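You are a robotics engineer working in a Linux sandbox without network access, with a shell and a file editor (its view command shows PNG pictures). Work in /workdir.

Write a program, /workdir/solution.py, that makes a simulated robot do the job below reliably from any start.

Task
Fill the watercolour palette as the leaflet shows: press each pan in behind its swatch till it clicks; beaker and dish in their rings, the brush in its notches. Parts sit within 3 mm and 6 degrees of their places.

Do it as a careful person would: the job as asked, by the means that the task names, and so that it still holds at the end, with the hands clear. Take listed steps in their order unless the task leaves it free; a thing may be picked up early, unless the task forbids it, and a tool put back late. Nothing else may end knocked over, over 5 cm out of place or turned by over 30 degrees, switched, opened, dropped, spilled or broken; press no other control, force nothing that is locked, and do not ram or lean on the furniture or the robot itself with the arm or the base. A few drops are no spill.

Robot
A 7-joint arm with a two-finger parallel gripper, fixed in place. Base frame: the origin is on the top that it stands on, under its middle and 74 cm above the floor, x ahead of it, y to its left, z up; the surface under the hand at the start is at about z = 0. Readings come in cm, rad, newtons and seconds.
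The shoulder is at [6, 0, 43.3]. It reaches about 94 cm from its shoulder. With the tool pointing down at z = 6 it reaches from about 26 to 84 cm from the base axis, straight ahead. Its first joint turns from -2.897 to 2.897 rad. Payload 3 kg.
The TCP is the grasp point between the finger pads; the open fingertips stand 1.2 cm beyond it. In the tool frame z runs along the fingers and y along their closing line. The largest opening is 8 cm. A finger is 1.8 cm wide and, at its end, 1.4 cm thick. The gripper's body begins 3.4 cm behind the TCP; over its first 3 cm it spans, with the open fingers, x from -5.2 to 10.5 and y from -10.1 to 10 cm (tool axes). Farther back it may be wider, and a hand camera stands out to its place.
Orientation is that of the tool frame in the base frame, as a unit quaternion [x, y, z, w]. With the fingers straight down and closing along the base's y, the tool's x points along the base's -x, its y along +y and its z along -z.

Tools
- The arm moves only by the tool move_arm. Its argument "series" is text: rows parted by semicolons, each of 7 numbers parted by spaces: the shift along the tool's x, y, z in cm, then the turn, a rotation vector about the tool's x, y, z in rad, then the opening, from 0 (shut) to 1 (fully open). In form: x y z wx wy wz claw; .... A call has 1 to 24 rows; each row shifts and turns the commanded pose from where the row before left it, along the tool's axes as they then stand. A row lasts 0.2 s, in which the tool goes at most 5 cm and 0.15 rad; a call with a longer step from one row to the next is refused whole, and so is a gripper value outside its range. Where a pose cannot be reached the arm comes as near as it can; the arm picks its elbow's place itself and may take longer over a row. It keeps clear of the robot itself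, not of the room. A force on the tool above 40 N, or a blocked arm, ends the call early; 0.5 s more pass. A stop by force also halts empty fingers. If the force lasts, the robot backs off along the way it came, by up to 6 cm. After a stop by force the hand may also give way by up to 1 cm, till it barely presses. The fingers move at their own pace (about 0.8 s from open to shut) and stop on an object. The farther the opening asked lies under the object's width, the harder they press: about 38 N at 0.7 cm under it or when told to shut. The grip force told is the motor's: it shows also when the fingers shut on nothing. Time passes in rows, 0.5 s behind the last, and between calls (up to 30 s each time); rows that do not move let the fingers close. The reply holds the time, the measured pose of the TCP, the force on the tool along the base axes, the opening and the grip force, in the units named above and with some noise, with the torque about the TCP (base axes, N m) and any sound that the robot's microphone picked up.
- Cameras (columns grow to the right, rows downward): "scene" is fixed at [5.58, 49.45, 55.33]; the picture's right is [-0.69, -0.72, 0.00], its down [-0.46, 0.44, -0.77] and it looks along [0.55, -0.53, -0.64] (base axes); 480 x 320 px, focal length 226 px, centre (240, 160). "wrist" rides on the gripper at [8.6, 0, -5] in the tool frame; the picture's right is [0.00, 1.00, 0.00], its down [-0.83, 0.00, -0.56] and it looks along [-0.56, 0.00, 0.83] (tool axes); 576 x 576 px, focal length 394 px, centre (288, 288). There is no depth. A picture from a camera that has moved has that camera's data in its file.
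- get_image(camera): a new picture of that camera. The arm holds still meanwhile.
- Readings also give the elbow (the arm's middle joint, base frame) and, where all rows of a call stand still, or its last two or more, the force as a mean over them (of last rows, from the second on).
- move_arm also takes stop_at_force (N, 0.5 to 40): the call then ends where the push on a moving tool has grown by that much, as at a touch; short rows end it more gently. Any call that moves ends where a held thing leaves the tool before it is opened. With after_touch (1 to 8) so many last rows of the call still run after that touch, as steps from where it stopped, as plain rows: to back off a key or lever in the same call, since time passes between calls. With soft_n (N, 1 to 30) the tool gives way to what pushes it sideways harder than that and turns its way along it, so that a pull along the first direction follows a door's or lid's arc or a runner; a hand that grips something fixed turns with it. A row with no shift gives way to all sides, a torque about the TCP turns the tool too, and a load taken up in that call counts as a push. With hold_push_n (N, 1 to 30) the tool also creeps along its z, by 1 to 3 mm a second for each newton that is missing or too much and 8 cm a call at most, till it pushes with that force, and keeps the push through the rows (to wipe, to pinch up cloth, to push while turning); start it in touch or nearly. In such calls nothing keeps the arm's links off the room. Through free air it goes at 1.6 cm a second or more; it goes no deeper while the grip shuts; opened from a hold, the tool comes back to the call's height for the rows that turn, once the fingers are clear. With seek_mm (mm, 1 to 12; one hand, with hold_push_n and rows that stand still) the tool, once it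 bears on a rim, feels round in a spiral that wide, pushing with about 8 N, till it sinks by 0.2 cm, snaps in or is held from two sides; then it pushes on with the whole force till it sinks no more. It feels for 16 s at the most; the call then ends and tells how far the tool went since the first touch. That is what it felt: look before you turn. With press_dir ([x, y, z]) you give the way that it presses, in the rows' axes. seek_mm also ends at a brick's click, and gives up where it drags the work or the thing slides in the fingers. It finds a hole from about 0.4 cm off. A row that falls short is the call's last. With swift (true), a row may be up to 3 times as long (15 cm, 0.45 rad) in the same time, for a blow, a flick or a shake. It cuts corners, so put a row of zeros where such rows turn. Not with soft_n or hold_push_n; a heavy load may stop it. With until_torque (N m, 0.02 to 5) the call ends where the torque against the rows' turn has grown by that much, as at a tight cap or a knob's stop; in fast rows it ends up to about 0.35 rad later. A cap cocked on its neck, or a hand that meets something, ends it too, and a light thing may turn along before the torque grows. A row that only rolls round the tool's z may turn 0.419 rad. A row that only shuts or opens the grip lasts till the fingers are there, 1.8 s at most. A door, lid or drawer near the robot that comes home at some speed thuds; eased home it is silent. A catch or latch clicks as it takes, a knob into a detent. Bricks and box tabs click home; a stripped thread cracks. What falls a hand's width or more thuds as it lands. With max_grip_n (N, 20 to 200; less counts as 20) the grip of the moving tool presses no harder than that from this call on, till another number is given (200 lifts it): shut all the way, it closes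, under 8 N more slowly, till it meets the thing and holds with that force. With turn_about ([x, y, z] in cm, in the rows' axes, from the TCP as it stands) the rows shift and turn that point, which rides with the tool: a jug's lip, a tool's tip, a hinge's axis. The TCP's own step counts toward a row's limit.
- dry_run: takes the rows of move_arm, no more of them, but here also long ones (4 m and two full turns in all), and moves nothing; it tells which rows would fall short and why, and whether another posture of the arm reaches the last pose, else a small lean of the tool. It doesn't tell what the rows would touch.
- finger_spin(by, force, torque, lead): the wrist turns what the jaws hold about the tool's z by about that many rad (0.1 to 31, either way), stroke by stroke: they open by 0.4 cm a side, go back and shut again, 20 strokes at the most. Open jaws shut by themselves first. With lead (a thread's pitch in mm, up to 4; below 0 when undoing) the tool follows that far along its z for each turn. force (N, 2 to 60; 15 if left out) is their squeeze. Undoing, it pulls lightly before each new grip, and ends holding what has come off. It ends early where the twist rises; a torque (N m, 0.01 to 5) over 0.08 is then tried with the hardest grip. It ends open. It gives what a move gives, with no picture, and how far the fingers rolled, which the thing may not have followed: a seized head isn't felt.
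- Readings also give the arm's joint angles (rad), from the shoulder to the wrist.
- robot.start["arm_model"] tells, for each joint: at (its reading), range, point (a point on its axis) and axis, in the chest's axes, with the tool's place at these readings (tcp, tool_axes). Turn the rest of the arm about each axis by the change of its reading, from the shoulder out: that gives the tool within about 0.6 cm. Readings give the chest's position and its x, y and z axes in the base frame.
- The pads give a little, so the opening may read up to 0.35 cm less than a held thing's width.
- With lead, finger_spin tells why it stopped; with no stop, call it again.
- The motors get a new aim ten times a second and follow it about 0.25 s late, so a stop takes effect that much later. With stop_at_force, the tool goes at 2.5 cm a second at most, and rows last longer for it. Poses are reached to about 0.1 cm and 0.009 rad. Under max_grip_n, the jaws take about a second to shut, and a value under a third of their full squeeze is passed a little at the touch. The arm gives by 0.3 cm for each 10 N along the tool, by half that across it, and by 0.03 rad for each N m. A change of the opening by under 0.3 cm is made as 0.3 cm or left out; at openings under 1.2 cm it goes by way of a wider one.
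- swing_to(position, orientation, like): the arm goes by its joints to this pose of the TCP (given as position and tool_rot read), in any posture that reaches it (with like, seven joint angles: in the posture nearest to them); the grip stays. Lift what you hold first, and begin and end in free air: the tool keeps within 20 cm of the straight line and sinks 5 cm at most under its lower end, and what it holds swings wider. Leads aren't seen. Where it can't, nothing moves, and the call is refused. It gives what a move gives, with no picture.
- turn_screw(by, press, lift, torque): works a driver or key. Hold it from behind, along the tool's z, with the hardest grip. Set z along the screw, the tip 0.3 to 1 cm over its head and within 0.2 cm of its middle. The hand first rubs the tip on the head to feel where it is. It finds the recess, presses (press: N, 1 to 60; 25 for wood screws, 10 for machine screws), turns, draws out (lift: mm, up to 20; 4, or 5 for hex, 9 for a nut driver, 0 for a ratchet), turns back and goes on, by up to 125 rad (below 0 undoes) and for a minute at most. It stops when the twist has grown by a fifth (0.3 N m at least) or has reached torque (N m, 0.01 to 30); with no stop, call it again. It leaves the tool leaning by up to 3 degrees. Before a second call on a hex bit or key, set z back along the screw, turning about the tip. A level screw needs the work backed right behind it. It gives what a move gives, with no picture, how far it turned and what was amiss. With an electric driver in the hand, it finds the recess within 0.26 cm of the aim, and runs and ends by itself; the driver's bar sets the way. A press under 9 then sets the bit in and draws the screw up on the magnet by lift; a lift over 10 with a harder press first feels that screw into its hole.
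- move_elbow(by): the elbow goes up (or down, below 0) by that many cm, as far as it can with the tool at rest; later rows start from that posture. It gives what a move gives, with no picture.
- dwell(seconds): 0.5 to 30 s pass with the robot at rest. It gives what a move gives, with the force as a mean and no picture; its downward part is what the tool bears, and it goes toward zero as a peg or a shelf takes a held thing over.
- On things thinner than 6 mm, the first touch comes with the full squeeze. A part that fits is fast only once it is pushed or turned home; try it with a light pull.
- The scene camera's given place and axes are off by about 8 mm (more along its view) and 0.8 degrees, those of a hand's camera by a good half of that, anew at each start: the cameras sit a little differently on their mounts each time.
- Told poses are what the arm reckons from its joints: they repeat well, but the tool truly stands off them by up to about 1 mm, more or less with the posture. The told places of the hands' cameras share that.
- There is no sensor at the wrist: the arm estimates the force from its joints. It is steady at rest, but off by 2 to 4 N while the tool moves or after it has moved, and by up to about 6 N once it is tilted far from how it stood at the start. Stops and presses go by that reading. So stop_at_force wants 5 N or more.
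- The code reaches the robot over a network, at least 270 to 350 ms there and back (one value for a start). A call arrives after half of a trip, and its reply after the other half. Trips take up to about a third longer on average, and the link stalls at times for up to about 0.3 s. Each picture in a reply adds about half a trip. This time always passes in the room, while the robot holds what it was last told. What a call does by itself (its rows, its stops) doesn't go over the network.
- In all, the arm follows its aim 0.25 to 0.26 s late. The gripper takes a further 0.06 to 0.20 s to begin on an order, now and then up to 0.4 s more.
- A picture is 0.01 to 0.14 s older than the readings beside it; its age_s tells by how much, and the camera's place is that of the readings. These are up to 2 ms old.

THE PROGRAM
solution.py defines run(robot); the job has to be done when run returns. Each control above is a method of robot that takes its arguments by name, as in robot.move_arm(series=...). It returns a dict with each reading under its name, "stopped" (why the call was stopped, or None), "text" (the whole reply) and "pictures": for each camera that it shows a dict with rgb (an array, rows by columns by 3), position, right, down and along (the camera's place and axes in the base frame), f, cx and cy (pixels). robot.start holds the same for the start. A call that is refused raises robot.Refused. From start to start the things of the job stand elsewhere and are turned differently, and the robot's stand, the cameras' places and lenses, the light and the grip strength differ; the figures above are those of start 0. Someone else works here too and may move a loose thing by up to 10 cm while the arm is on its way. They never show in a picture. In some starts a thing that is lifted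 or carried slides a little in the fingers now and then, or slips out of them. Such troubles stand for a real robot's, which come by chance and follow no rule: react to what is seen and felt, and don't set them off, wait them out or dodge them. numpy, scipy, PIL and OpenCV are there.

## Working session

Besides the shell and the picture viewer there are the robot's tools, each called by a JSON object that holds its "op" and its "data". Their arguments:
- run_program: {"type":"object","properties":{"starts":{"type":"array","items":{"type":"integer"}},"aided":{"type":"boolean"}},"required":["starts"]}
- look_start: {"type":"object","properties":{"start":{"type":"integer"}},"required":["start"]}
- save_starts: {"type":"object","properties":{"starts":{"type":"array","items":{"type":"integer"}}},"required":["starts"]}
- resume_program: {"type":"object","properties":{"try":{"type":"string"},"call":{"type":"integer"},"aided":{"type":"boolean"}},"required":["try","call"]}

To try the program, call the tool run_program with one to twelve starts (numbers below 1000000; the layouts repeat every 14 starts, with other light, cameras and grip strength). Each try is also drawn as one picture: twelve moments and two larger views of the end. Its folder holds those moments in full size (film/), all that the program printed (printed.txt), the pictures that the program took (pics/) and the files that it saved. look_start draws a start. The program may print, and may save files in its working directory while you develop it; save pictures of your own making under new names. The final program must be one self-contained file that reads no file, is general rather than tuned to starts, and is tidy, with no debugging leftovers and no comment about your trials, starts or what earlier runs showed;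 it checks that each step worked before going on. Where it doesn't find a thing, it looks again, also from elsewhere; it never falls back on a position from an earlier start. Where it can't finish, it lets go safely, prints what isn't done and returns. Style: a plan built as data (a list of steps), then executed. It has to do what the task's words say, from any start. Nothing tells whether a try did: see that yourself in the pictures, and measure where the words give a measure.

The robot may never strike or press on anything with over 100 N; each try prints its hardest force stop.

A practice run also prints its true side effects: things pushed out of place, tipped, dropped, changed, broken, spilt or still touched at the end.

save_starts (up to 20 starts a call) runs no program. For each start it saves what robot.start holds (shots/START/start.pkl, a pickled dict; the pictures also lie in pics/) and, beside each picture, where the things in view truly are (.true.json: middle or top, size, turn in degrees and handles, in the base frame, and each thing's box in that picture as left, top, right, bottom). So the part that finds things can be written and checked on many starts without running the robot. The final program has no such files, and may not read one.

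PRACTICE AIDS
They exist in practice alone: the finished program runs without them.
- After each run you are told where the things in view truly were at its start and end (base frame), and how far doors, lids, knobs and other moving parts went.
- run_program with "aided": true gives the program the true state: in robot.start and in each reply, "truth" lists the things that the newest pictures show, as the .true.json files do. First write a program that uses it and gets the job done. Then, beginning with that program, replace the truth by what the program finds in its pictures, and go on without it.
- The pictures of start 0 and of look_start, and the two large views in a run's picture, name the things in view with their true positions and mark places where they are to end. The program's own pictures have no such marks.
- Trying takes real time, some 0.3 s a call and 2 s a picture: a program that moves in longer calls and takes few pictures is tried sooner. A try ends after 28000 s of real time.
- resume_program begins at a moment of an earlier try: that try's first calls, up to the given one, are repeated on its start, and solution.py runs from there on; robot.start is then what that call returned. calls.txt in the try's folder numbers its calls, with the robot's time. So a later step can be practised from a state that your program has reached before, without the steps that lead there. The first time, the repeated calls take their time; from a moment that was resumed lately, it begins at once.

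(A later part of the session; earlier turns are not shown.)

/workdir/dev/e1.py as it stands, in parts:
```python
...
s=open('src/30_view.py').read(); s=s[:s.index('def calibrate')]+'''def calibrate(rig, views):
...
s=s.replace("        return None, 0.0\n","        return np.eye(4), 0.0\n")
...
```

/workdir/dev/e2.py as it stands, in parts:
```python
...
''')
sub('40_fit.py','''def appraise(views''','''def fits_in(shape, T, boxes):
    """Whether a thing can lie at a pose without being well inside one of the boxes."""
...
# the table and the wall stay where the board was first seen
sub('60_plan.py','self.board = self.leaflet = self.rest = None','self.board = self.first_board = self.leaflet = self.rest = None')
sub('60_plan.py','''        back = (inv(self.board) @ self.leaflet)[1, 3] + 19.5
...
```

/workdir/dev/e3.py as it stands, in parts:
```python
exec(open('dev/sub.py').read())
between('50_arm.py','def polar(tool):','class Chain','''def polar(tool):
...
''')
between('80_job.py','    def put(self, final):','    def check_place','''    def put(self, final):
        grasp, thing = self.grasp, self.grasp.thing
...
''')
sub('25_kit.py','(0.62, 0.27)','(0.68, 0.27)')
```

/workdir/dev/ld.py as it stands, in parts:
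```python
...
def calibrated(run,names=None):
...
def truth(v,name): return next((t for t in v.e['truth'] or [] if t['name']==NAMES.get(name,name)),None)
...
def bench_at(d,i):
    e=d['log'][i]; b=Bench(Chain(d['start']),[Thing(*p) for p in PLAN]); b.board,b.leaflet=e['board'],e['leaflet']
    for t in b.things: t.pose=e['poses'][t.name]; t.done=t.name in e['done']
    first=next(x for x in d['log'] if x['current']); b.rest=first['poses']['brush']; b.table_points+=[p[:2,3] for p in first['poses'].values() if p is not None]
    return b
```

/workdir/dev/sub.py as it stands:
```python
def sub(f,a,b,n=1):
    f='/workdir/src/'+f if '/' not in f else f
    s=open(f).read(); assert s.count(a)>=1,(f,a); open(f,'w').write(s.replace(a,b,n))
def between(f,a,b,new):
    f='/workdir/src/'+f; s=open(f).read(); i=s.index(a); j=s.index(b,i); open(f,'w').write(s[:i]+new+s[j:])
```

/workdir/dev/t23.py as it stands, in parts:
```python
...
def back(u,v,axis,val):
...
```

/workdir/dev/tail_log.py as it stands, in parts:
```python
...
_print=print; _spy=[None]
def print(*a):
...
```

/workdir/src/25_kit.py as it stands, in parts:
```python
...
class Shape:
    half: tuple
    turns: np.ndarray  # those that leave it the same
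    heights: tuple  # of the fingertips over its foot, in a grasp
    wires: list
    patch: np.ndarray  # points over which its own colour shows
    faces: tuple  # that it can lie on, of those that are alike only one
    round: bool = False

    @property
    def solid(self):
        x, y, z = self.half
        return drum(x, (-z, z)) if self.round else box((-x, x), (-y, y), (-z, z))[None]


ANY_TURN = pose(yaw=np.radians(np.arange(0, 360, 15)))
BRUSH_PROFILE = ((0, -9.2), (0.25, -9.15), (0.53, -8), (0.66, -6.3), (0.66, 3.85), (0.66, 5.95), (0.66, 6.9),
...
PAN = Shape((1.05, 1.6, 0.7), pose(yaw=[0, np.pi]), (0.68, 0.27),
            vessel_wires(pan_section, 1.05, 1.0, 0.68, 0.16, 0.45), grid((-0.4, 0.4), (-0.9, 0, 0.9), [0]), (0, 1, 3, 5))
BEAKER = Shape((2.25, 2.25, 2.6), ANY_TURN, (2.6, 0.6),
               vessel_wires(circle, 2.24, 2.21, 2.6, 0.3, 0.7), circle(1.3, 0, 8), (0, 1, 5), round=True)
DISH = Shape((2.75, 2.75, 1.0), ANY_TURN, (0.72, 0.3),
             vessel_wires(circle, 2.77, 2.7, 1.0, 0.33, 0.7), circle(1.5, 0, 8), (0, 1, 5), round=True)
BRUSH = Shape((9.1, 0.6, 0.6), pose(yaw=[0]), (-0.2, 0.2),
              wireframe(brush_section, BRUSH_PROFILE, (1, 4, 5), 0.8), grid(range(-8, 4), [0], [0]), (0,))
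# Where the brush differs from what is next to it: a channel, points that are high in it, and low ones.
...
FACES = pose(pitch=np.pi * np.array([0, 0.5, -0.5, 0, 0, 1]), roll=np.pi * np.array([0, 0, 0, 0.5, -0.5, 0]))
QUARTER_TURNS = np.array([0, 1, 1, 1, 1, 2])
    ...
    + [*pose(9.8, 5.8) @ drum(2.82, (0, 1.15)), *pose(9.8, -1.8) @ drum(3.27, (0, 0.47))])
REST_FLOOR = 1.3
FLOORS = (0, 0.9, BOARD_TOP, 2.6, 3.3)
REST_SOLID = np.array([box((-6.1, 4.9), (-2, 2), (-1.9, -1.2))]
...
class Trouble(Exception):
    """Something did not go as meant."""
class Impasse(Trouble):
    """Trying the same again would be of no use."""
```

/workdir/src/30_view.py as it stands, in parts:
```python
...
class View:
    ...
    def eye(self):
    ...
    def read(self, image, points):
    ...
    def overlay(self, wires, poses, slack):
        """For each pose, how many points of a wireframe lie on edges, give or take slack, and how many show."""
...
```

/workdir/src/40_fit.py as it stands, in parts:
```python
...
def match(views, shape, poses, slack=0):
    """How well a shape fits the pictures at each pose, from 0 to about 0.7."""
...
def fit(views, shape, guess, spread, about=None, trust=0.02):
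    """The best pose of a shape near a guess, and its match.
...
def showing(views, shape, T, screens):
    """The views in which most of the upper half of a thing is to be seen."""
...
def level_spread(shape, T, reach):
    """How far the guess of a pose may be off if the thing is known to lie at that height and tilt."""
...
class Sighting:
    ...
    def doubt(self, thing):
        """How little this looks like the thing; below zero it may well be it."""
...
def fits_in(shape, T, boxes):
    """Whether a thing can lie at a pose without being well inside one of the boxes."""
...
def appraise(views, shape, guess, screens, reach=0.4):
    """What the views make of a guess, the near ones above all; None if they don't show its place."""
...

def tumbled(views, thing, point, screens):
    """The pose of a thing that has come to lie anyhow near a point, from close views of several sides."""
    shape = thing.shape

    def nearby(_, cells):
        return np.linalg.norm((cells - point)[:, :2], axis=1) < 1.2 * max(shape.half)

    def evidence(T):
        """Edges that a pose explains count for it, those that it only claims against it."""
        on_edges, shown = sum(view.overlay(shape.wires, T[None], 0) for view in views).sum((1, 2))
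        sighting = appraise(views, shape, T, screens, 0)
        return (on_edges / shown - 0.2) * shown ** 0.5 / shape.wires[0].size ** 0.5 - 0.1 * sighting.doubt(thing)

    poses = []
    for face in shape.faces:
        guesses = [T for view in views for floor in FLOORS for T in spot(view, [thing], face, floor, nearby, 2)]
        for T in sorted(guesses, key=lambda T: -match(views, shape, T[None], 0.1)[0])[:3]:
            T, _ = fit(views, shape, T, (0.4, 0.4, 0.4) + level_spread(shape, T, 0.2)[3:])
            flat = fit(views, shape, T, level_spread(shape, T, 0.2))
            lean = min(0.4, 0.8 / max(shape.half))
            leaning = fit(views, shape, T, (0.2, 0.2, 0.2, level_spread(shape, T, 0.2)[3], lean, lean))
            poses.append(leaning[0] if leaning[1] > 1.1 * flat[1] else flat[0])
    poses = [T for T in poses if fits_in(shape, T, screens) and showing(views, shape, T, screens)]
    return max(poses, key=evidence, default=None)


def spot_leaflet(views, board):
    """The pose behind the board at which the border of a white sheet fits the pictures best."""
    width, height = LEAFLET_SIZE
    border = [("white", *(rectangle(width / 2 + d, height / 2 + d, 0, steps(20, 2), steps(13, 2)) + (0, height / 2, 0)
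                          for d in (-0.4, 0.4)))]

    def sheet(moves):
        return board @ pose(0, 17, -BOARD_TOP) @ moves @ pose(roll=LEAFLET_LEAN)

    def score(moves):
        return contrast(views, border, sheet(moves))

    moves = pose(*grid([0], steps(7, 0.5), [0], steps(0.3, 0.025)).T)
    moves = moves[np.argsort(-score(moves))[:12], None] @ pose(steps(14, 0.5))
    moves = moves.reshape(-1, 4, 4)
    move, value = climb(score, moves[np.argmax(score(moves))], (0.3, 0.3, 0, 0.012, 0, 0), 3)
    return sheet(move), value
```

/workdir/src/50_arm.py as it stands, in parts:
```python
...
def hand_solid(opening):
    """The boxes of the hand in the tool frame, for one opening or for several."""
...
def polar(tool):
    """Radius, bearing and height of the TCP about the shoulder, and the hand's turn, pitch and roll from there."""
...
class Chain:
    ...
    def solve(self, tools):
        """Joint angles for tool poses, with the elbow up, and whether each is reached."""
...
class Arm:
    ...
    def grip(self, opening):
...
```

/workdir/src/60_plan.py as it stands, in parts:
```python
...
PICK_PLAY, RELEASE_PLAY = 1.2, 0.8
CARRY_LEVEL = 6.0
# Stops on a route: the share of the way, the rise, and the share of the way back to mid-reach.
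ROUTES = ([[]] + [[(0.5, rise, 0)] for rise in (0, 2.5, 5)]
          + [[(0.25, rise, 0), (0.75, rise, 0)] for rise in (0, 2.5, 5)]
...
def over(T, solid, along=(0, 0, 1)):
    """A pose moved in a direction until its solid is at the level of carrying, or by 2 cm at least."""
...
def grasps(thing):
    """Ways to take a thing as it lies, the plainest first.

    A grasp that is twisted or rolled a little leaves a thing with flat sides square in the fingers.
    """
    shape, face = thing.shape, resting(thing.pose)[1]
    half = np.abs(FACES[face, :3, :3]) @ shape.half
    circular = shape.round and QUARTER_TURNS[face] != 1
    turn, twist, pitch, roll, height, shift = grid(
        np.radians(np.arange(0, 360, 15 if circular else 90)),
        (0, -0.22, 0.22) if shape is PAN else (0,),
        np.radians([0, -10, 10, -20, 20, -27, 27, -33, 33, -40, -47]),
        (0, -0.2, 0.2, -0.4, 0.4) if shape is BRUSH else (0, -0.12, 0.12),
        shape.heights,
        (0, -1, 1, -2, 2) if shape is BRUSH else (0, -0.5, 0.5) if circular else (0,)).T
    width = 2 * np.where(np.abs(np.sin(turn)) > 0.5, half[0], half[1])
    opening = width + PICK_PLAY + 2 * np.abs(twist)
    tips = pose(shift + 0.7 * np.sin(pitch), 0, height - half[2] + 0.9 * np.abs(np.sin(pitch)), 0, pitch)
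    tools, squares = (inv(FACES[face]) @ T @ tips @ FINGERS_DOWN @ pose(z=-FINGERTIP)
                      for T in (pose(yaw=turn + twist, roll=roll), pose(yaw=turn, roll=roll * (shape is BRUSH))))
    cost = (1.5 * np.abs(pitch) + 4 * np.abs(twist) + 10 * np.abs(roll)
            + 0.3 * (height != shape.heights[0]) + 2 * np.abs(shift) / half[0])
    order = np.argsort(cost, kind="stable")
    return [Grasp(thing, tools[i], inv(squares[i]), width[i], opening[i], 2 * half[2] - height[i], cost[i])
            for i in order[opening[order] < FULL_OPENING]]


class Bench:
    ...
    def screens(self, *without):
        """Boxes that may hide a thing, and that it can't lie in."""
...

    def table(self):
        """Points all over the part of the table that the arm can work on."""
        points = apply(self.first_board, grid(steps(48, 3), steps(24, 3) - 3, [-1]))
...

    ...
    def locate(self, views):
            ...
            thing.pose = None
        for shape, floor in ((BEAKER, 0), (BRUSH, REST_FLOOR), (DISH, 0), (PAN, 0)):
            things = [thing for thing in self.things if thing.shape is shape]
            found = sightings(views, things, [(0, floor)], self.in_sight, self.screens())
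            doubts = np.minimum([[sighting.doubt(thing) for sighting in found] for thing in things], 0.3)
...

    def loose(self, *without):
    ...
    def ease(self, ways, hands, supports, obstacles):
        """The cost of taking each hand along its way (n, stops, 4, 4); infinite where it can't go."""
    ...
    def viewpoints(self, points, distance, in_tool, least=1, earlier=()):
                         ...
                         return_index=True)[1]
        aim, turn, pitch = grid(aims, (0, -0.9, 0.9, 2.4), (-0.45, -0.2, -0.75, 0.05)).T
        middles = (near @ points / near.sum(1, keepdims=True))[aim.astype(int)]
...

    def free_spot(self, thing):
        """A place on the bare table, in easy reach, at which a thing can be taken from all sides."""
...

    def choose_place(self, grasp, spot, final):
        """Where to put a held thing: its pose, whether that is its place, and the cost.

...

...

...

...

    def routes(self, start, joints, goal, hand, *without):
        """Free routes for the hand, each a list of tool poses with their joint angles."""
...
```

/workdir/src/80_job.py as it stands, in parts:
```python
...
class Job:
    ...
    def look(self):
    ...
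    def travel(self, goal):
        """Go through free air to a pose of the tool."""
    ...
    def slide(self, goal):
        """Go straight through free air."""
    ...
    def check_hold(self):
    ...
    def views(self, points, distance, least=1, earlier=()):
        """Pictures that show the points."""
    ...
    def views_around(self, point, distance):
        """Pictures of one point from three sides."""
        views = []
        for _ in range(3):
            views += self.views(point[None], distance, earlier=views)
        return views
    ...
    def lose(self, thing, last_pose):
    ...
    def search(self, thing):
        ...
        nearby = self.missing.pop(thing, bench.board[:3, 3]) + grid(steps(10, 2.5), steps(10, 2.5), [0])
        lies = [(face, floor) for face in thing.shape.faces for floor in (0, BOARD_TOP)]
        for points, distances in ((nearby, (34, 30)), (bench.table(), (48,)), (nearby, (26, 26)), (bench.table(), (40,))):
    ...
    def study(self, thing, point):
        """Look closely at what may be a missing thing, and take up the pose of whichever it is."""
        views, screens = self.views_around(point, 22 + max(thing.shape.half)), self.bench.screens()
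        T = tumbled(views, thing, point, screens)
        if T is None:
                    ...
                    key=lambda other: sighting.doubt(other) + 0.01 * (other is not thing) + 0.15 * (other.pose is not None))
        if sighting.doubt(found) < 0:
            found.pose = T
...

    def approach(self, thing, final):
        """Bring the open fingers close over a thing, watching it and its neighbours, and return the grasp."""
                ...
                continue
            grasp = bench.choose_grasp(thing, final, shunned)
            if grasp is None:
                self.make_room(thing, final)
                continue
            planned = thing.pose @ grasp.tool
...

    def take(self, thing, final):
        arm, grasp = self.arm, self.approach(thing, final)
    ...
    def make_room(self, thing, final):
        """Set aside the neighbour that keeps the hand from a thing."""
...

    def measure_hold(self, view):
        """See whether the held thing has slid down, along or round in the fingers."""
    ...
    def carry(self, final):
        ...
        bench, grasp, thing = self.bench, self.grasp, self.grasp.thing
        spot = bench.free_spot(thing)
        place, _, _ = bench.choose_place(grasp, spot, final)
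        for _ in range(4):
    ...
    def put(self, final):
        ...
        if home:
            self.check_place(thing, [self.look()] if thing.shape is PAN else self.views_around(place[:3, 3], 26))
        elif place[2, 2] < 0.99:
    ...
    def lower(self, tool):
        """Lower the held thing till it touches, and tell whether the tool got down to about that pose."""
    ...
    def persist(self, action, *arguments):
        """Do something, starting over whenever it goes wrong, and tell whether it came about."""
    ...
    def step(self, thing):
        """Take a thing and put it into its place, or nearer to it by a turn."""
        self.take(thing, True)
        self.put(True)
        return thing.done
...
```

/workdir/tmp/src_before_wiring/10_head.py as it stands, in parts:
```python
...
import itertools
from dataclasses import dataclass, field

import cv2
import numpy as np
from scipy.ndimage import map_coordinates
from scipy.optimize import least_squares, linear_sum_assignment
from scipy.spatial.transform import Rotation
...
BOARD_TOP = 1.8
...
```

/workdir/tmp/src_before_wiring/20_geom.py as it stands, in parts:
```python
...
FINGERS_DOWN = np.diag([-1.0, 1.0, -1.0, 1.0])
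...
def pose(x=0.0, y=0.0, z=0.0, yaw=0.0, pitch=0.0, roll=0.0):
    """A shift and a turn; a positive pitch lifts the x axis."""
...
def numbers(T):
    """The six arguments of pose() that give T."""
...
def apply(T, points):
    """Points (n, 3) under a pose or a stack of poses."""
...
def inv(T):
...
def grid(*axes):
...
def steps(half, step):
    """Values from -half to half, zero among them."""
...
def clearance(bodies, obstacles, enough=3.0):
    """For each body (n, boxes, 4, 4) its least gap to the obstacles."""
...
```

```bash
cd /workdir && cat > dev/e4.py <<'E'
exec(open('dev/sub.py').read())
sub('10_head.py','from dataclasses import dataclass, field\n','from dataclasses import dataclass, field\nfrom functools import partial\n')
sub('10_head.py','from scipy.ndimage import map_coordinates\n','')
sub('60_plan.py','(0, -1, 1, -2, 2) if shape is BRUSH','(0, -1, 1, -2, 2, -5.4, 5.4, -7, 7) if shape is BRUSH')
between('60_plan.py','    def choose_place(self','    def routes(self','''    def choose_place(self, grasp, final):
        """Where to put a held thing: its pose, whether that is its place, and the cost.

        Short of its place, the brush goes back on its rest and all else to a free spot, as upright as can be.
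        """
        thing, tool = grasp.thing, inv(grasp.held)
        hand = hand_solid(grasp.width + RELEASE_PLAY)

        def best(poses, home, extra):
            ways = pose(z=[0, 1.5, 4.2]) @ (poses @ tool)[:, None]
            cost = extra + self.ease(ways, hand, self.supports(), self.obstacles(thing))
            cost += 0.05 * np.abs(polar(poses @ tool)[:, 3] - 0.5)
            return poses[np.argmin(cost)], home, cost.min()

        def choices():
            if final:
                yield best(self.board @ thing.place @ thing.shape.turns, True, 0.0)
            elif thing.shape is BRUSH and self.rest is not None:
                yield best(self.rest[None], False, 0.0)
            spot = self.free_spot(thing)
            face, lean, turn = grid(range(len(FACES)), (0, -0.2, 0.2), (0, np.pi / 2)).T
            faces = FACES[face.astype(int)]
            lying = pose(pitch=lean) @ pose(yaw=-numbers(faces @ tool @ FINGERS_DOWN)[:, 3]) @ faces
            height = np.abs(lying[:, 2, :3]) @ thing.shape.half
            yield best(pose(spot[0], spot[1], height, polar(pose(*spot))[1] + turn) @ lying, False,
                       1.2 + 3 * QUARTER_TURNS[face.astype(int)] + 3 * np.abs(lean))

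        for choice in choices():
            if np.isfinite(choice[2]):
                break
        return choice

    def choose_stroke(self, grasp, thing):
        """The tool's way on which the held brush reaches over a thing and rakes it in, and the cost."""
        radius, bearing = polar(thing.pose)[:2]
        slope, veer, beyond, goal = grid((0.55, 0.45, 0.35), steps(0.75, 0.25), (3, 2, 1), (79, 82)).T
        lines = pose(*thing.pose[:2, 3], 0, bearing + veer)
        extent, _, half_height = (np.abs((inv(lines) @ thing.pose)[:, :3, :3]) @ thing.shape.half).T
        start, pull = extent + beyond, np.maximum(2, radius - goal) / np.cos(veer)
        low = np.maximum(0.45, 2 * half_height + 0.3 - beyond * np.tan(slope))
        along = np.c_[start, start, start - pull, start - pull]
        heights = low[:, None] + (CARRY_LEVEL, 0, 0, CARRY_LEVEL)
        end = pose(-BRUSH.half[0], yaw=np.pi * (grasp.tool[0, 3] > 0))
        ways = lines[:, None] @ pose(along, 0, heights, 0, -slope[:, None]) @ end @ inv(grasp.held)
        supports, obstacles = self.supports(), self.obstacles(thing, grasp.thing)
        track = (lines[:, None] @ pose(np.outer(-pull, (0.3, 0.65, 1))) @ (inv(lines) @ thing.pose)[:, None])
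        solids = (track[:, :, None] @ thing.shape.solid).reshape(len(ways), -1, 4, 4)
        room = clearance(solids, np.concatenate([supports[1:], obstacles]), 2.5)
        cost = self.ease(ways, hand_solid(grasp.width), supports, obstacles) + np.where(room > 0.3, 2.5 - room, np.inf)
        cost += np.abs(veer) + (3 - beyond) + 3 * (0.55 - slope) + 0.2 * (goal - 79)
        return ways[np.argmin(cost)], cost.min()

    def best_grasp(self, options, use, shunned, without):
        """The grasp that costs least, with the cost of its use counted in; None if there is none."""
        thing, best, least = options[0].thing, None, np.inf
        options = [g for g in options if not any(np.allclose(g.tool, s.tool) for s in shunned)]
        supports = np.concatenate([self.supports(), thing.pose @ thing.shape.solid])
        obstacles = self.obstacles(thing, *without)
        for batch in (options[i:i + 48] for i in range(0, len(options), 48)):
            if batch[0].cost >= least:
                break
            ways = thing.pose @ np.array([g.tool for g in batch])[:, None] @ pose(z=[0, -1.5, -3.5, -CARRY_LEVEL])
            costs = self.ease(ways, hand_solid([g.opening for g in batch]), supports, obstacles)
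            costs += [g.cost for g in batch]
            for i in np.argsort(costs)[:6]:
                if costs[i] < least:
                    total = costs[i] + use(batch[i])[-1]
                    if total < least:
                        best, least = batch[i], total
        return best

    def choose_grasp(self, thing, final, shunned=(), without=()):
        """A grasp by which to put a thing into its place if final, else aside."""
        return self.best_grasp(grasps(thing), partial(self.choose_place, final=final), shunned, without)

    def choose_rake(self, brush, thing, shunned=(), without=()):
        """A grasp of one end of the brush, with the fingers pointing toward the other, by which to rake a thing."""
        options = [g for g in grasps(brush) if g.tool[0, 3] * g.tool[0, 2] < -2]
        return self.best_grasp(options, partial(self.choose_stroke, thing=thing), shunned, without)

''')
sub('60_plan.py',"CARRY_LEVEL = 6.0\n","CARRY_LEVEL = 6.0\nFAR = 81.0\n")
sub('80_job.py','''    def approach(self, thing, final):''','''    def approach(self, thing, choose):''')
sub('80_job.py','''            grasp = bench.choose_grasp(thing, final, shunned)
            if grasp is None:
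                self.make_room(thing, final)
''','''            grasp = choose(shunned)
            if grasp is None:
                self.make_way(thing, choose)
''')
between('80_job.py','    def take(self','    def measure_hold','''    def take(self, thing, choose):
        """Lift a thing by a grasp that choose gives."""
        arm, grasp = self.arm, self.approach(thing, choose)
        pick = thing.pose @ grasp.tool
        self.slide(pick @ pose(z=-grasp.depth - 0.3))
        if not arm.slide(pick, pace=0.4, stop_at_force=12):
            self.lose(thing, thing.pose)
            raise Trouble(f"the fingers met something at the {thing.name}")
        arm.grip(0)
        if abs(arm.width - grasp.width) > 0.6:
            arm.grip(grasp.opening)
            self.lose(thing, thing.pose)
            raise Trouble(f"the fingers did not shut on the {thing.name} as they should")
        self.grasp, thing.done = grasp, False
        self.slide(over(pick, grasp.held @ thing.shape.solid, -pick[:3, 2]))

    def make_way(self, thing, choose):
        """Set aside the neighbour that keeps the hand from a thing, or rake the thing in if it is too far."""
        bench = self.bench
        for other in sorted(bench.loose(thing), key=lambda t: np.linalg.norm((t.pose - thing.pose)[:3, 3]))[:4]:
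            if choose(without=[other]) and bench.choose_grasp(other, False):
                self.take(other, partial(bench.choose_grasp, other, False))
                return self.put(False)
        if thing.shape is BRUSH or polar(thing.pose)[0] < FAR:
            raise Impasse(f"there is no way to take the {thing.name}")
        self.rake(thing)

    def rake(self, thing):
        """Draw a thing nearer with the end of the brush, and put the brush back."""
        bench, brush, lying = self.bench, next(t for t in self.things if t.shape is BRUSH), replace(thing)
        self.take(brush, partial(bench.choose_rake, brush, lying))
        self.travel(bench.choose_stroke(self.grasp, lying)[0][0])
        self.measure_hold(self.look())
        way, cost = bench.choose_stroke(self.grasp, lying)
        if np.isfinite(cost):
            self.travel(way[0])
            self.lose(thing, pose(*(way[2] - way[1])[:3, 3]) @ lying.pose)
            for tool in way[1:]:
                self.arm.slide(tool, pace=0.5, stop_at_force=10)
                self.check_hold()
        self.put(False)

''')
sub('10_head.py','dataclass, field','dataclass, field, replace')
sub('80_job.py','''        spot = bench.free_spot(thing)
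        place, _, _ = bench.choose_place(grasp, spot, final)''','''        place, _, _ = bench.choose_place(grasp, final)''')
sub('80_job.py','bench.choose_place(grasp, spot, final)','bench.choose_place(grasp, final)')
sub('80_job.py','        self.take(thing, True)\n','        self.take(thing, partial(self.bench.choose_grasp, thing, True))\n')
E
python dev/e4.py; cat > dev/t38.py <<'E'
exec(open('dev/ld.py').read())
d=pickle.load(open('runs/016_start12/log.pkl','rb')); b=bench_at(d,24); o=b.things[1]; br=b.things[-1]; print(numbers(o.pose))
T0=o.pose.copy()
for dr in (0,2,4,5,6):
    be=polar(T0)[1]; o.pose=pose(dr*np.cos(be),dr*np.sin(be))@T0; t=time.time()
    g=b.choose_rake(br,o)
    if g is None: print(polar(o.pose)[0],None,time.time()-t); continue
    w,c=b.choose_stroke(g,o); print('r %.1f'%polar(o.pose)[0],'grasp',numbers(g.tool@FINGERS_DOWN),'cost %.2f'%c,'t %.1f'%(time.time()-t),polar(w[1]),'tip',apply(w[1]@g.held,[(-9.1*np.sign(g.tool[0,3]),0,0)])[0]-o.pose[:3,3]*(1,1,0),b.choose_place(g,False)[1:])
E
python dev/t38.py
```

```text
[83.747 40.526  1.16   1.025  0.     0.   ]Traceback (most recent call last):
    m, n = a.shape[-2:]
    ^^^^
ValueError: not enough values to unpack (expected 2, got 0)

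During handling of the above exception, another exception occurred:

Traceback (most recent call last):
  File "/workdir/dev/t38.py", line 6, in <module>
    g=b.choose_rake(br,o)
  File "/workdir/src/60_plan.py", line 263, in choose_rake
    return self.best_grasp(options, partial(self.choose_stroke, thing=thing), shunned, without)
           ~~~~~~~~~~~~~~~^^^^^^^^^^^^^^^^^^^^^^^^^^^^^^^^^^^^^^^^^^^^^^^^^^^^^^^^^^^^^^^^^^^^^
  File "/workdir/src/60_plan.py", line 242, in best_grasp
    obstacles = self.obstacles(thing, *without)
  File "/workdir/src/60_plan.py", line 86, in obstacles
    return np.concatenate([self.fixtures()] + [t.pose @ t.shape.solid for t in self.things
                           ~~~~~~~~~~~~~^^
  File "/workdir/src/60_plan.py", line 93, in fixtures
    back = (inv(self.first_board) @ self.leaflet)[1, 3] + 19.5
            ~~~^^^^^^^^^^^^^^^^^^
  File "/workdir/src/20_geom.py", line 46, in inv
    return np.linalg.inv(T)
           ~~~~~~~~~~~~~^^^
numpy.linalg.LinAlgError: 0-dimensional array given. Array must be at least two-dimensional
```

```bash
cd /workdir && cat > dev/e5.py <<'E'
exec(open('dev/sub.py').read())
sub('/workdir/dev/ld.py',"b.board,b.leaflet=e['board'],e['leaflet']","b.board,b.leaflet=e['board'],e['leaflet']; b.first_board=b.board")
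between('40_fit.py','def tumbled','def spot_leaflet','''def tumbled(views, thing, point, screens, props):
    """The pose of a thing that has come to lie anyhow near a point, from close views of several sides.

    Unless it lies flat on the table or on its rest, it has to touch one of the props.
    """
    shape = thing.shape
    lean = min(0.4, 0.8 / max(shape.half))

    def nearby(_, cells):
        return np.linalg.norm((cells - point)[:, :2], axis=1) < 1.2 * max(shape.half)

    def propped(T):
        return clearance((T @ shape.solid)[None], props)[0] < 0.4

    def evidence(T):
        """Edges that a pose explains count for it, those that it only claims against it."""
        on_edges, shown = sum(view.overlay(shape.wires, T[None], 0) for view in views).sum((1, 2))
        sighting = appraise(views, shape, T, screens, 0)
        return (on_edges / shown - 0.2) * shown ** 0.5 / shape.wires[0].size ** 0.5 - 0.1 * sighting.doubt(thing)

    poses = []
    for face, floor in itertools.product(shape.faces, shape.floors + PROPPED_FLOORS):
        guesses = [T for view in views for T in spot(view, [thing], face, floor, nearby, 2)]
        guesses = [T for T in guesses if floor in shape.floors or propped(pose(z=-0.6) @ T)]
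        if guesses:
            T = max(guesses, key=lambda T: match(views, shape, T[None], 0.1)[0])
            spread = level_spread(shape, T, 0.4)
            flat, flat_score = fit(views, shape, T, spread)
            T, _ = fit(views, shape, flat, (0.4, 0.4, 0.4, spread[3] / 2, 0, 0))
            T, score = fit(views, shape, T, (0.2, 0.2, 0.2, spread[3] / 2, lean, lean))
            poses.append(T if propped(T) and (score > 1.12 * flat_score or floor not in shape.floors) else flat)
    poses = [T for T in poses if fits_in(shape, T, screens) and showing(views, shape, T, screens)]
    return max(poses, key=evidence, default=None)


''')
sub('25_kit.py','''    round: bool = False
''','''    round: bool = False
    floors: tuple = (0,)  # the heights at which it may lie with nothing else near
''')
sub('25_kit.py','''FLOORS = (0, 0.9, BOARD_TOP, 2.6, 3.3)''','''PROPPED_FLOORS = (0.9, BOARD_TOP, 2.6, 3.3)''')
sub('25_kit.py','REST_FLOOR = 1.3\n','')
sub('25_kit.py','ANY_TURN =','REST_FLOOR = 1.3\nANY_TURN =')
sub('25_kit.py','grid(range(-8, 4), [0], [0]), (0,))','grid(range(-8, 4), [0], [0]), (0,),\n              floors=(REST_FLOOR, 0))')
sub('60_plan.py','''        for shape, floor in ((BEAKER, 0), (BRUSH, REST_FLOOR), (DISH, 0), (PAN, 0)):''','''        for shape in (BEAKER, BRUSH, DISH, PAN):''')
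sub('60_plan.py','[(0, floor)], self.in_sight','[(0, shape.floors[0])], self.in_sight')
sub('60_plan.py','''    def table(self):''','''    def props(self):
        """Boxes that a fallen thing may lie or lean on."""
        return np.concatenate([self.supports()[1:], self.obstacles()])

    def table(self):''')
sub('60_plan.py','(-0.45, -0.2, -0.75, 0.05)','(-0.45, -0.2, -0.75, 0.05, 0.3)')
sub('80_job.py','''        for _ in range(3):
            views += self.views(point[None], distance, earlier=views)''','''        for farther in (0, 2, 5):
            views += self.views(point[None], distance + farther, earlier=views)''')
sub('80_job.py','tumbled(views, thing, point, screens)','tumbled(views, thing, point, screens, self.bench.props())')
sub('80_job.py','22 + max(thing.shape.half)','21 + max(thing.shape.half)')
sub('80_job.py','self.views_around(place[:3, 3], 26)','self.views_around(place[:3, 3], 24)')
sub('80_job.py','for floor in (0, BOARD_TOP)]','for floor in thing.shape.floors + (BOARD_TOP,)]')
E
python dev/e5.py; sed -i 's/^T0=o.pose.copy()/o.pose[:3,3]=(83.9,40.5,.7); T0=o.pose.copy()/' dev/t38.py; python dev/t38.py
cat > dev/t39.py <<'E'
exec(open('dev/ld.py').read())
# every group of study pictures: what does tumbled make of it?
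ims=[]
for run in sys.argv[1:]:
    d,V,rig,B,e=calibrated(run); old=run<'016'; i=0
    while i<len(V):
        if V[i].name!='study': i+=1; continue
        G=[v for v in V[i:i+3] if v.name=='study']; b=bench_at(d,i); name=V[i].e['current']; i+=len(G)
        if old:
            b.board=b.first_board=rig.shift@b.board
            for t in b.things:
                if t.pose is not None: t.pose=rig.shift@t.pose
        th=next(t for t in b.things if t.name==name)
        if th.pose is not None: th=next(t for t in b.things if t.pose is None)
        A=sum(np.eye(3)-np.outer(v.camera[:3,2],v.camera[:3,2]) for v in G)+1e-3*np.diag([0,0,1.]); c=sum((np.eye(3)-np.outer(v.told[:3,2],v.told[:3,2]))@v.told[:3,3] for v in G)
        A=sum(np.eye(3)-np.outer(v.told[:3,2],v.told[:3,2]) for v in G)+1e-2*np.diag([0,0,1.]); point=np.linalg.solve(A,c+(0,0,.01))
        t0=time.time(); T=tumbled(G,th,point,b.screens(),b.props()); tr=next(filter(None,(truth(v,th.name) for v in G)),None)
        far=np.linalg.norm((np.array(tr['centre'])-point)[:2]) if tr else 99
        s=T is not None and appraise(G,th.shape,T,b.screens())
        print(run[:3],G[0].i,th.name,'lead off %.1f'%far,tr and (tr['centre'][2],tr['tilt']),'->',s and f"err {(T[:3,3]-tr['centre']).round(2) if tr else ''} tilt {np.degrees(np.arccos(np.clip(T[2,2],-1,1))):.0f} score {s.score:.2f} joint {match(G,th.shape,T[None])[0]:.2f} doubt {s.doubt(th):.2f}",'%.1fs'%(time.time()-t0))
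E
python dev/t39.py 014_start10 016_start12 016_start13
```

```text
[83.747 40.526  1.16   1.025  0.     0.   ]
r 87.8 grasp [ 7.236 -0.     0.696  3.142  0.471  0.   ] cost 0.30 t 0.8 [78.12   0.479  8.182  0.     0.021 -0.   ] tip [4.195 2.181 0.45 ] (False, np.float64(0.5818442927539695))
r 89.8 grasp [ 7.236 -0.     0.696  3.142  0.471  0.   ] cost 0.60 t 0.8 [79.42   0.479  6.86   0.     0.121 -0.   ] tip [4.195 2.181 0.605] (False, np.float64(0.5818442927539695))
r 91.8 grasp [ 7.236 -0.     0.696  3.142  0.471  0.   ] cost 1.60 t 1.4 [80.42   0.479  7.225  0.     0.121 -0.   ] tip [3.308 1.72  0.97 ] (False, np.float64(0.5818442927539695))
r 92.8 grasp [ 7.236 -0.     0.696  3.142  0.471  0.   ] cost 2.60 t 1.9 [80.42   0.479  7.59   0.     0.121 -0.   ] tip [2.42  1.258 1.335] (False, np.float64(0.5818442927539695))
r 93.8 grasp [ 7.236 -0.     0.696  3.142  0.471  0.   ] cost 2.78 t 1.9 [81.42   0.479  7.59   0.     0.121 -0.   ] tip [2.42  1.258 1.335] (False, np.float64(0.5818442927539695))
014 44 beaker lead off 2.5 (2.2, 91) -> err [-0.04 -0.08  0.05] tilt 90 score 0.62 joint 0.62 doubt -0.73 5.1s
014 50 dish lead off 5.2 (3.8, 26) -> err [-6.03 -3.88  1.55] tilt 90 score 0.29 joint 0.28 doubt -0.07 5.9s
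014 56 purple pan lead off 0.4 (1.1, 90) -> err [-0.08  0.   -0.05] tilt 90 score 0.47 joint 0.46 doubt -0.90 4.6s
014 62 blue pan lead off 0.2 (3.7, 23) -> err [-0.12  0.08 -0.  ] tilt 23 score 0.47 joint 0.49 doubt -0.77 11.6s
014 68 teal pan lead off 0.1 (0.7, 0) -> err [-0.03  0.02  0.  ] tilt 0 score 0.53 joint 0.53 doubt -1.18 4.3s
014 74 green pan lead off 5.5 (2.5, 180) -> err [-1.92 -5.52  0.74] tilt 91 score 0.27 joint 0.29 doubt 0.24 9.3s
014 77 green pan lead off 0.1 (2.5, 180) -> err [-0.05  0.02  0.04] tilt 179 score 0.46 joint 0.48 doubt -0.76 8.6s
014 84 brown pan lead off 0.1 (0.7, 180) -> err [-0.13  0.05  0.  ] tilt 180 score 0.48 joint 0.50 doubt -0.93 5.4s
014 90 black pan lead off 22.7 (2.7, 16) -> False 3.2s
014 93 black pan lead off 23.9 (2.7, 16) -> False 3.1s
014 96 black pan lead off 0.1 (2.7, 16) -> err [-0.04  0.08  0.  ] tilt 17 score 0.44 joint 0.45 doubt -0.77 7.1s
014 102 grey pan lead off 0.1 (1.6, 90) -> err [-0.03  0.01  0.  ] tilt 90 score 0.52 joint 0.52 doubt -1.08 5.2s
014 108 white pan lead off 28.3 (2.9, 90) -> False 3.2s
014 111 white pan lead off 25.2 (2.9, 90) -> err [-15.17 -19.29   1.03] tilt 90 score 0.13 joint 0.15 doubt 0.98 5.1s
014 114 white pan lead off 23.9 (2.9, 90) -> err [-15.07 -19.34   1.36] tilt 95 score 0.15 joint 0.20 doubt 0.74 5.2s
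014 121 brush lead off 0.1 (0.6, 4) -> err [-0.08  0.05  0.  ] tilt 0 score 0.60 joint 0.62 doubt -1.01 8.6s
016 21 orange pan lead off 0.1 (0.7, 0) -> err [-0.06  0.    0.  ] tilt 0 score 0.58 joint 0.61 doubt -1.23 3.8s
016 65 white pan lead off 0.2 (0.7, 0) -> err [-0.01 -0.02  0.  ] tilt 0 score 0.41 joint 0.40 doubt -0.68 5.5s
```

```bash
cd /workdir && python - <<'E'
exec(open('dev/sub.py').read())
sub('60_plan.py','-2, 2, -5.4, 5.4, -7, 7)','-2, 2, 5.2, -7)')
sub('80_job.py','if sighting.doubt(found) < 0:','if sighting.doubt(found) < -0.3:')
E
python dev/t38.py; cat > dev/tail_resume.py <<'E'


# ---- dev tail: resume ----
_run2=run
def run(robot):
    old=pickle.load(open('/workdir/runs/016_start12/log.pkl','rb'))['start']
    _print(sorted(robot.start))
    r=robot.dwell(seconds=0.5); p=robot.get_image(camera='wrist')
    class R:
        start={**old,**r,'pictures':p['pictures'],'arm_model':old['arm_model']}
        def __getattr__(s,n): return getattr(robot,n)
    _run2(R())
def _run(robot):
    job=Job(robot); job.persist(job.survey)
    for t in job.things[1:2]+job.things[-1:]: print(t.name,job.persist(job.step,t))
E
dev/build.sh log resume
```

```text
[83.747 40.526  1.16   1.025  0.     0.   ]
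r 87.8 grasp [ 7.236 -0.     0.696  3.142  0.471  0.   ] cost 0.30 t 0.6 [78.12   0.479  8.182  0.     0.021 -0.   ] tip [4.195 2.181 0.45 ] (False, np.float64(0.5818442927539695))
r 89.8 grasp [ 7.236 -0.     0.696  3.142  0.471  0.   ] cost 0.60 t 0.5 [79.42   0.479  6.86   0.     0.121 -0.   ] tip [4.195 2.181 0.605] (False, np.float64(0.5818442927539695))
r 91.8 grasp [ 7.236 -0.     0.696  3.142  0.471  0.   ] cost 1.60 t 0.8 [80.42   0.479  7.225  0.     0.121 -0.   ] tip [3.308 1.72  0.97 ] (False, np.float64(0.5818442927539695))
r 92.8 grasp [ 7.236 -0.     0.696  3.142  0.471  0.   ] cost 2.60 t 1.2 [80.42   0.479  7.59   0.     0.121 -0.   ] tip [2.42  1.258 1.335] (False, np.float64(0.5818442927539695))
r 93.8 grasp [ 7.236 -0.     0.696  3.142  0.471  0.   ] cost 2.78 t 1.2 [81.42   0.479  7.59   0.     0.121 -0.   ] tip [2.42  1.258 1.335] (False, np.float64(0.5818442927539695))
1669 solution.py
```

{"op": "resume_program", "data": {"try": "016_start12", "call": 63, "aided": true}}

```text
start 12: the program ran to its end; ended at 126 s after 3 calls; force stops 0; side effects: none; picture: runs/017_start12/film.png
truly, at the start (base frame, cm): water beaker middle [62.0, -8.1, 2.6], turned -23.0 degrees; porcelain dish middle [51.5, -9.7, 1.0], turned -72.0 degrees; mop brush middle [84.4, 29.3, 1.9], turned -144.0 degrees; orange paint pan middle [80.3, 35.0, 0.7], turned -114.0 degrees; teal paint pan middle [73.3, 31.4, 0.7], turned -172.0 degrees; green paint pan middle [49.7, 1.2, 0.7], turned -125.0 degrees; grey paint pan middle [46.3, -1.6, 0.7], turned -132.0 degrees; palette board middle [60.1, 17.7, 1.8], turned -135.0 degrees; leaflet middle [84.7, 7.1, 13.3], turned -130.0 degrees; spare brush rest middle [84.8, 29.7, 1.2], turned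 -144.0 degrees
truly, at the end (base frame, cm): mop brush middle [84.4, 29.3, 1.9], turned -144.0 degrees; yellow paint pan middle [71.9, 21.7, 2.5], turned -135.0 degrees; orange paint pan middle [83.9, 40.5, 0.7], turned -122.0 degrees; pink paint pan middle [64.6, 41.4, 0.7], turned -175.0 degrees; blue paint pan middle [58.0, 36.6, 0.7], turned 76.0 degrees; teal paint pan middle [73.3, 31.4, 0.7], turned -172.0 degrees; brown paint pan middle [61.8, 48.1, 0.7], turned -121.0 degrees; white paint pan middle [68.3, 53.6, 0.7], turned -157.0 degrees; spare brush rest middle [84.8, 29.7, 1.2], turned -144.0 degrees
['arm_model', 'chest axes', 'chest position', 'elbow', 'grip_force', 'grip_width', 'joint angles', 'pictures', 'position', 'stopped', 't', 'text', 'tool_rot', 'torque', 'truth', 'wrist_force']
Trouble: the board is not to be seen.
pproach(thing, choose)
                           ~~~~~~~~~~~~~^^^^^^^^^^^^^^^
  File "solution.py", line 1371, in approach
    self.search(thing)
    ~~~~~~~~~~~^^^^^^^
  File "solution.py", line 1336, in search
    nearby = self.missing.pop(thing, bench.board[:3, 3]) + grid(steps(10, 2.5), steps(10, 2.5), [0])
                                     ~~~~~~~~~~~^^^^^^^
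TypeError: 'NoneType' object is not subscriptable

real 1 s, cpu 1 s
```

```bash
cd /workdir && ls && wc -l src/*.py dev/tail_*.py && cat dev/build.sh
```

```text
dev
pics
runs
shots
solution.py
src
start0
tmp
   32 src/10_head.py
  112 src/20_geom.py
  123 src/25_kit.py
  255 src/30_view.py
  203 src/40_fit.py
  151 src/50_arm.py
  296 src/60_plan.py
  430 src/80_job.py
   24 dev/tail_drop.py
   52 dev/tail_log.py
   15 dev/tail_probe.py
   15 dev/tail_resume.py
   40 dev/tail_truth.py
 1748 total
#!/bin/bash
# build.sh [tails...]
cd /workdir; cat src/[0-9]*.py > solution.py
for t in "$@"; do cat dev/tail_$t.py >> solution.py; done
python -c "import ast;ast.parse(open('solution.py').read())" && wc -l solution.py
```

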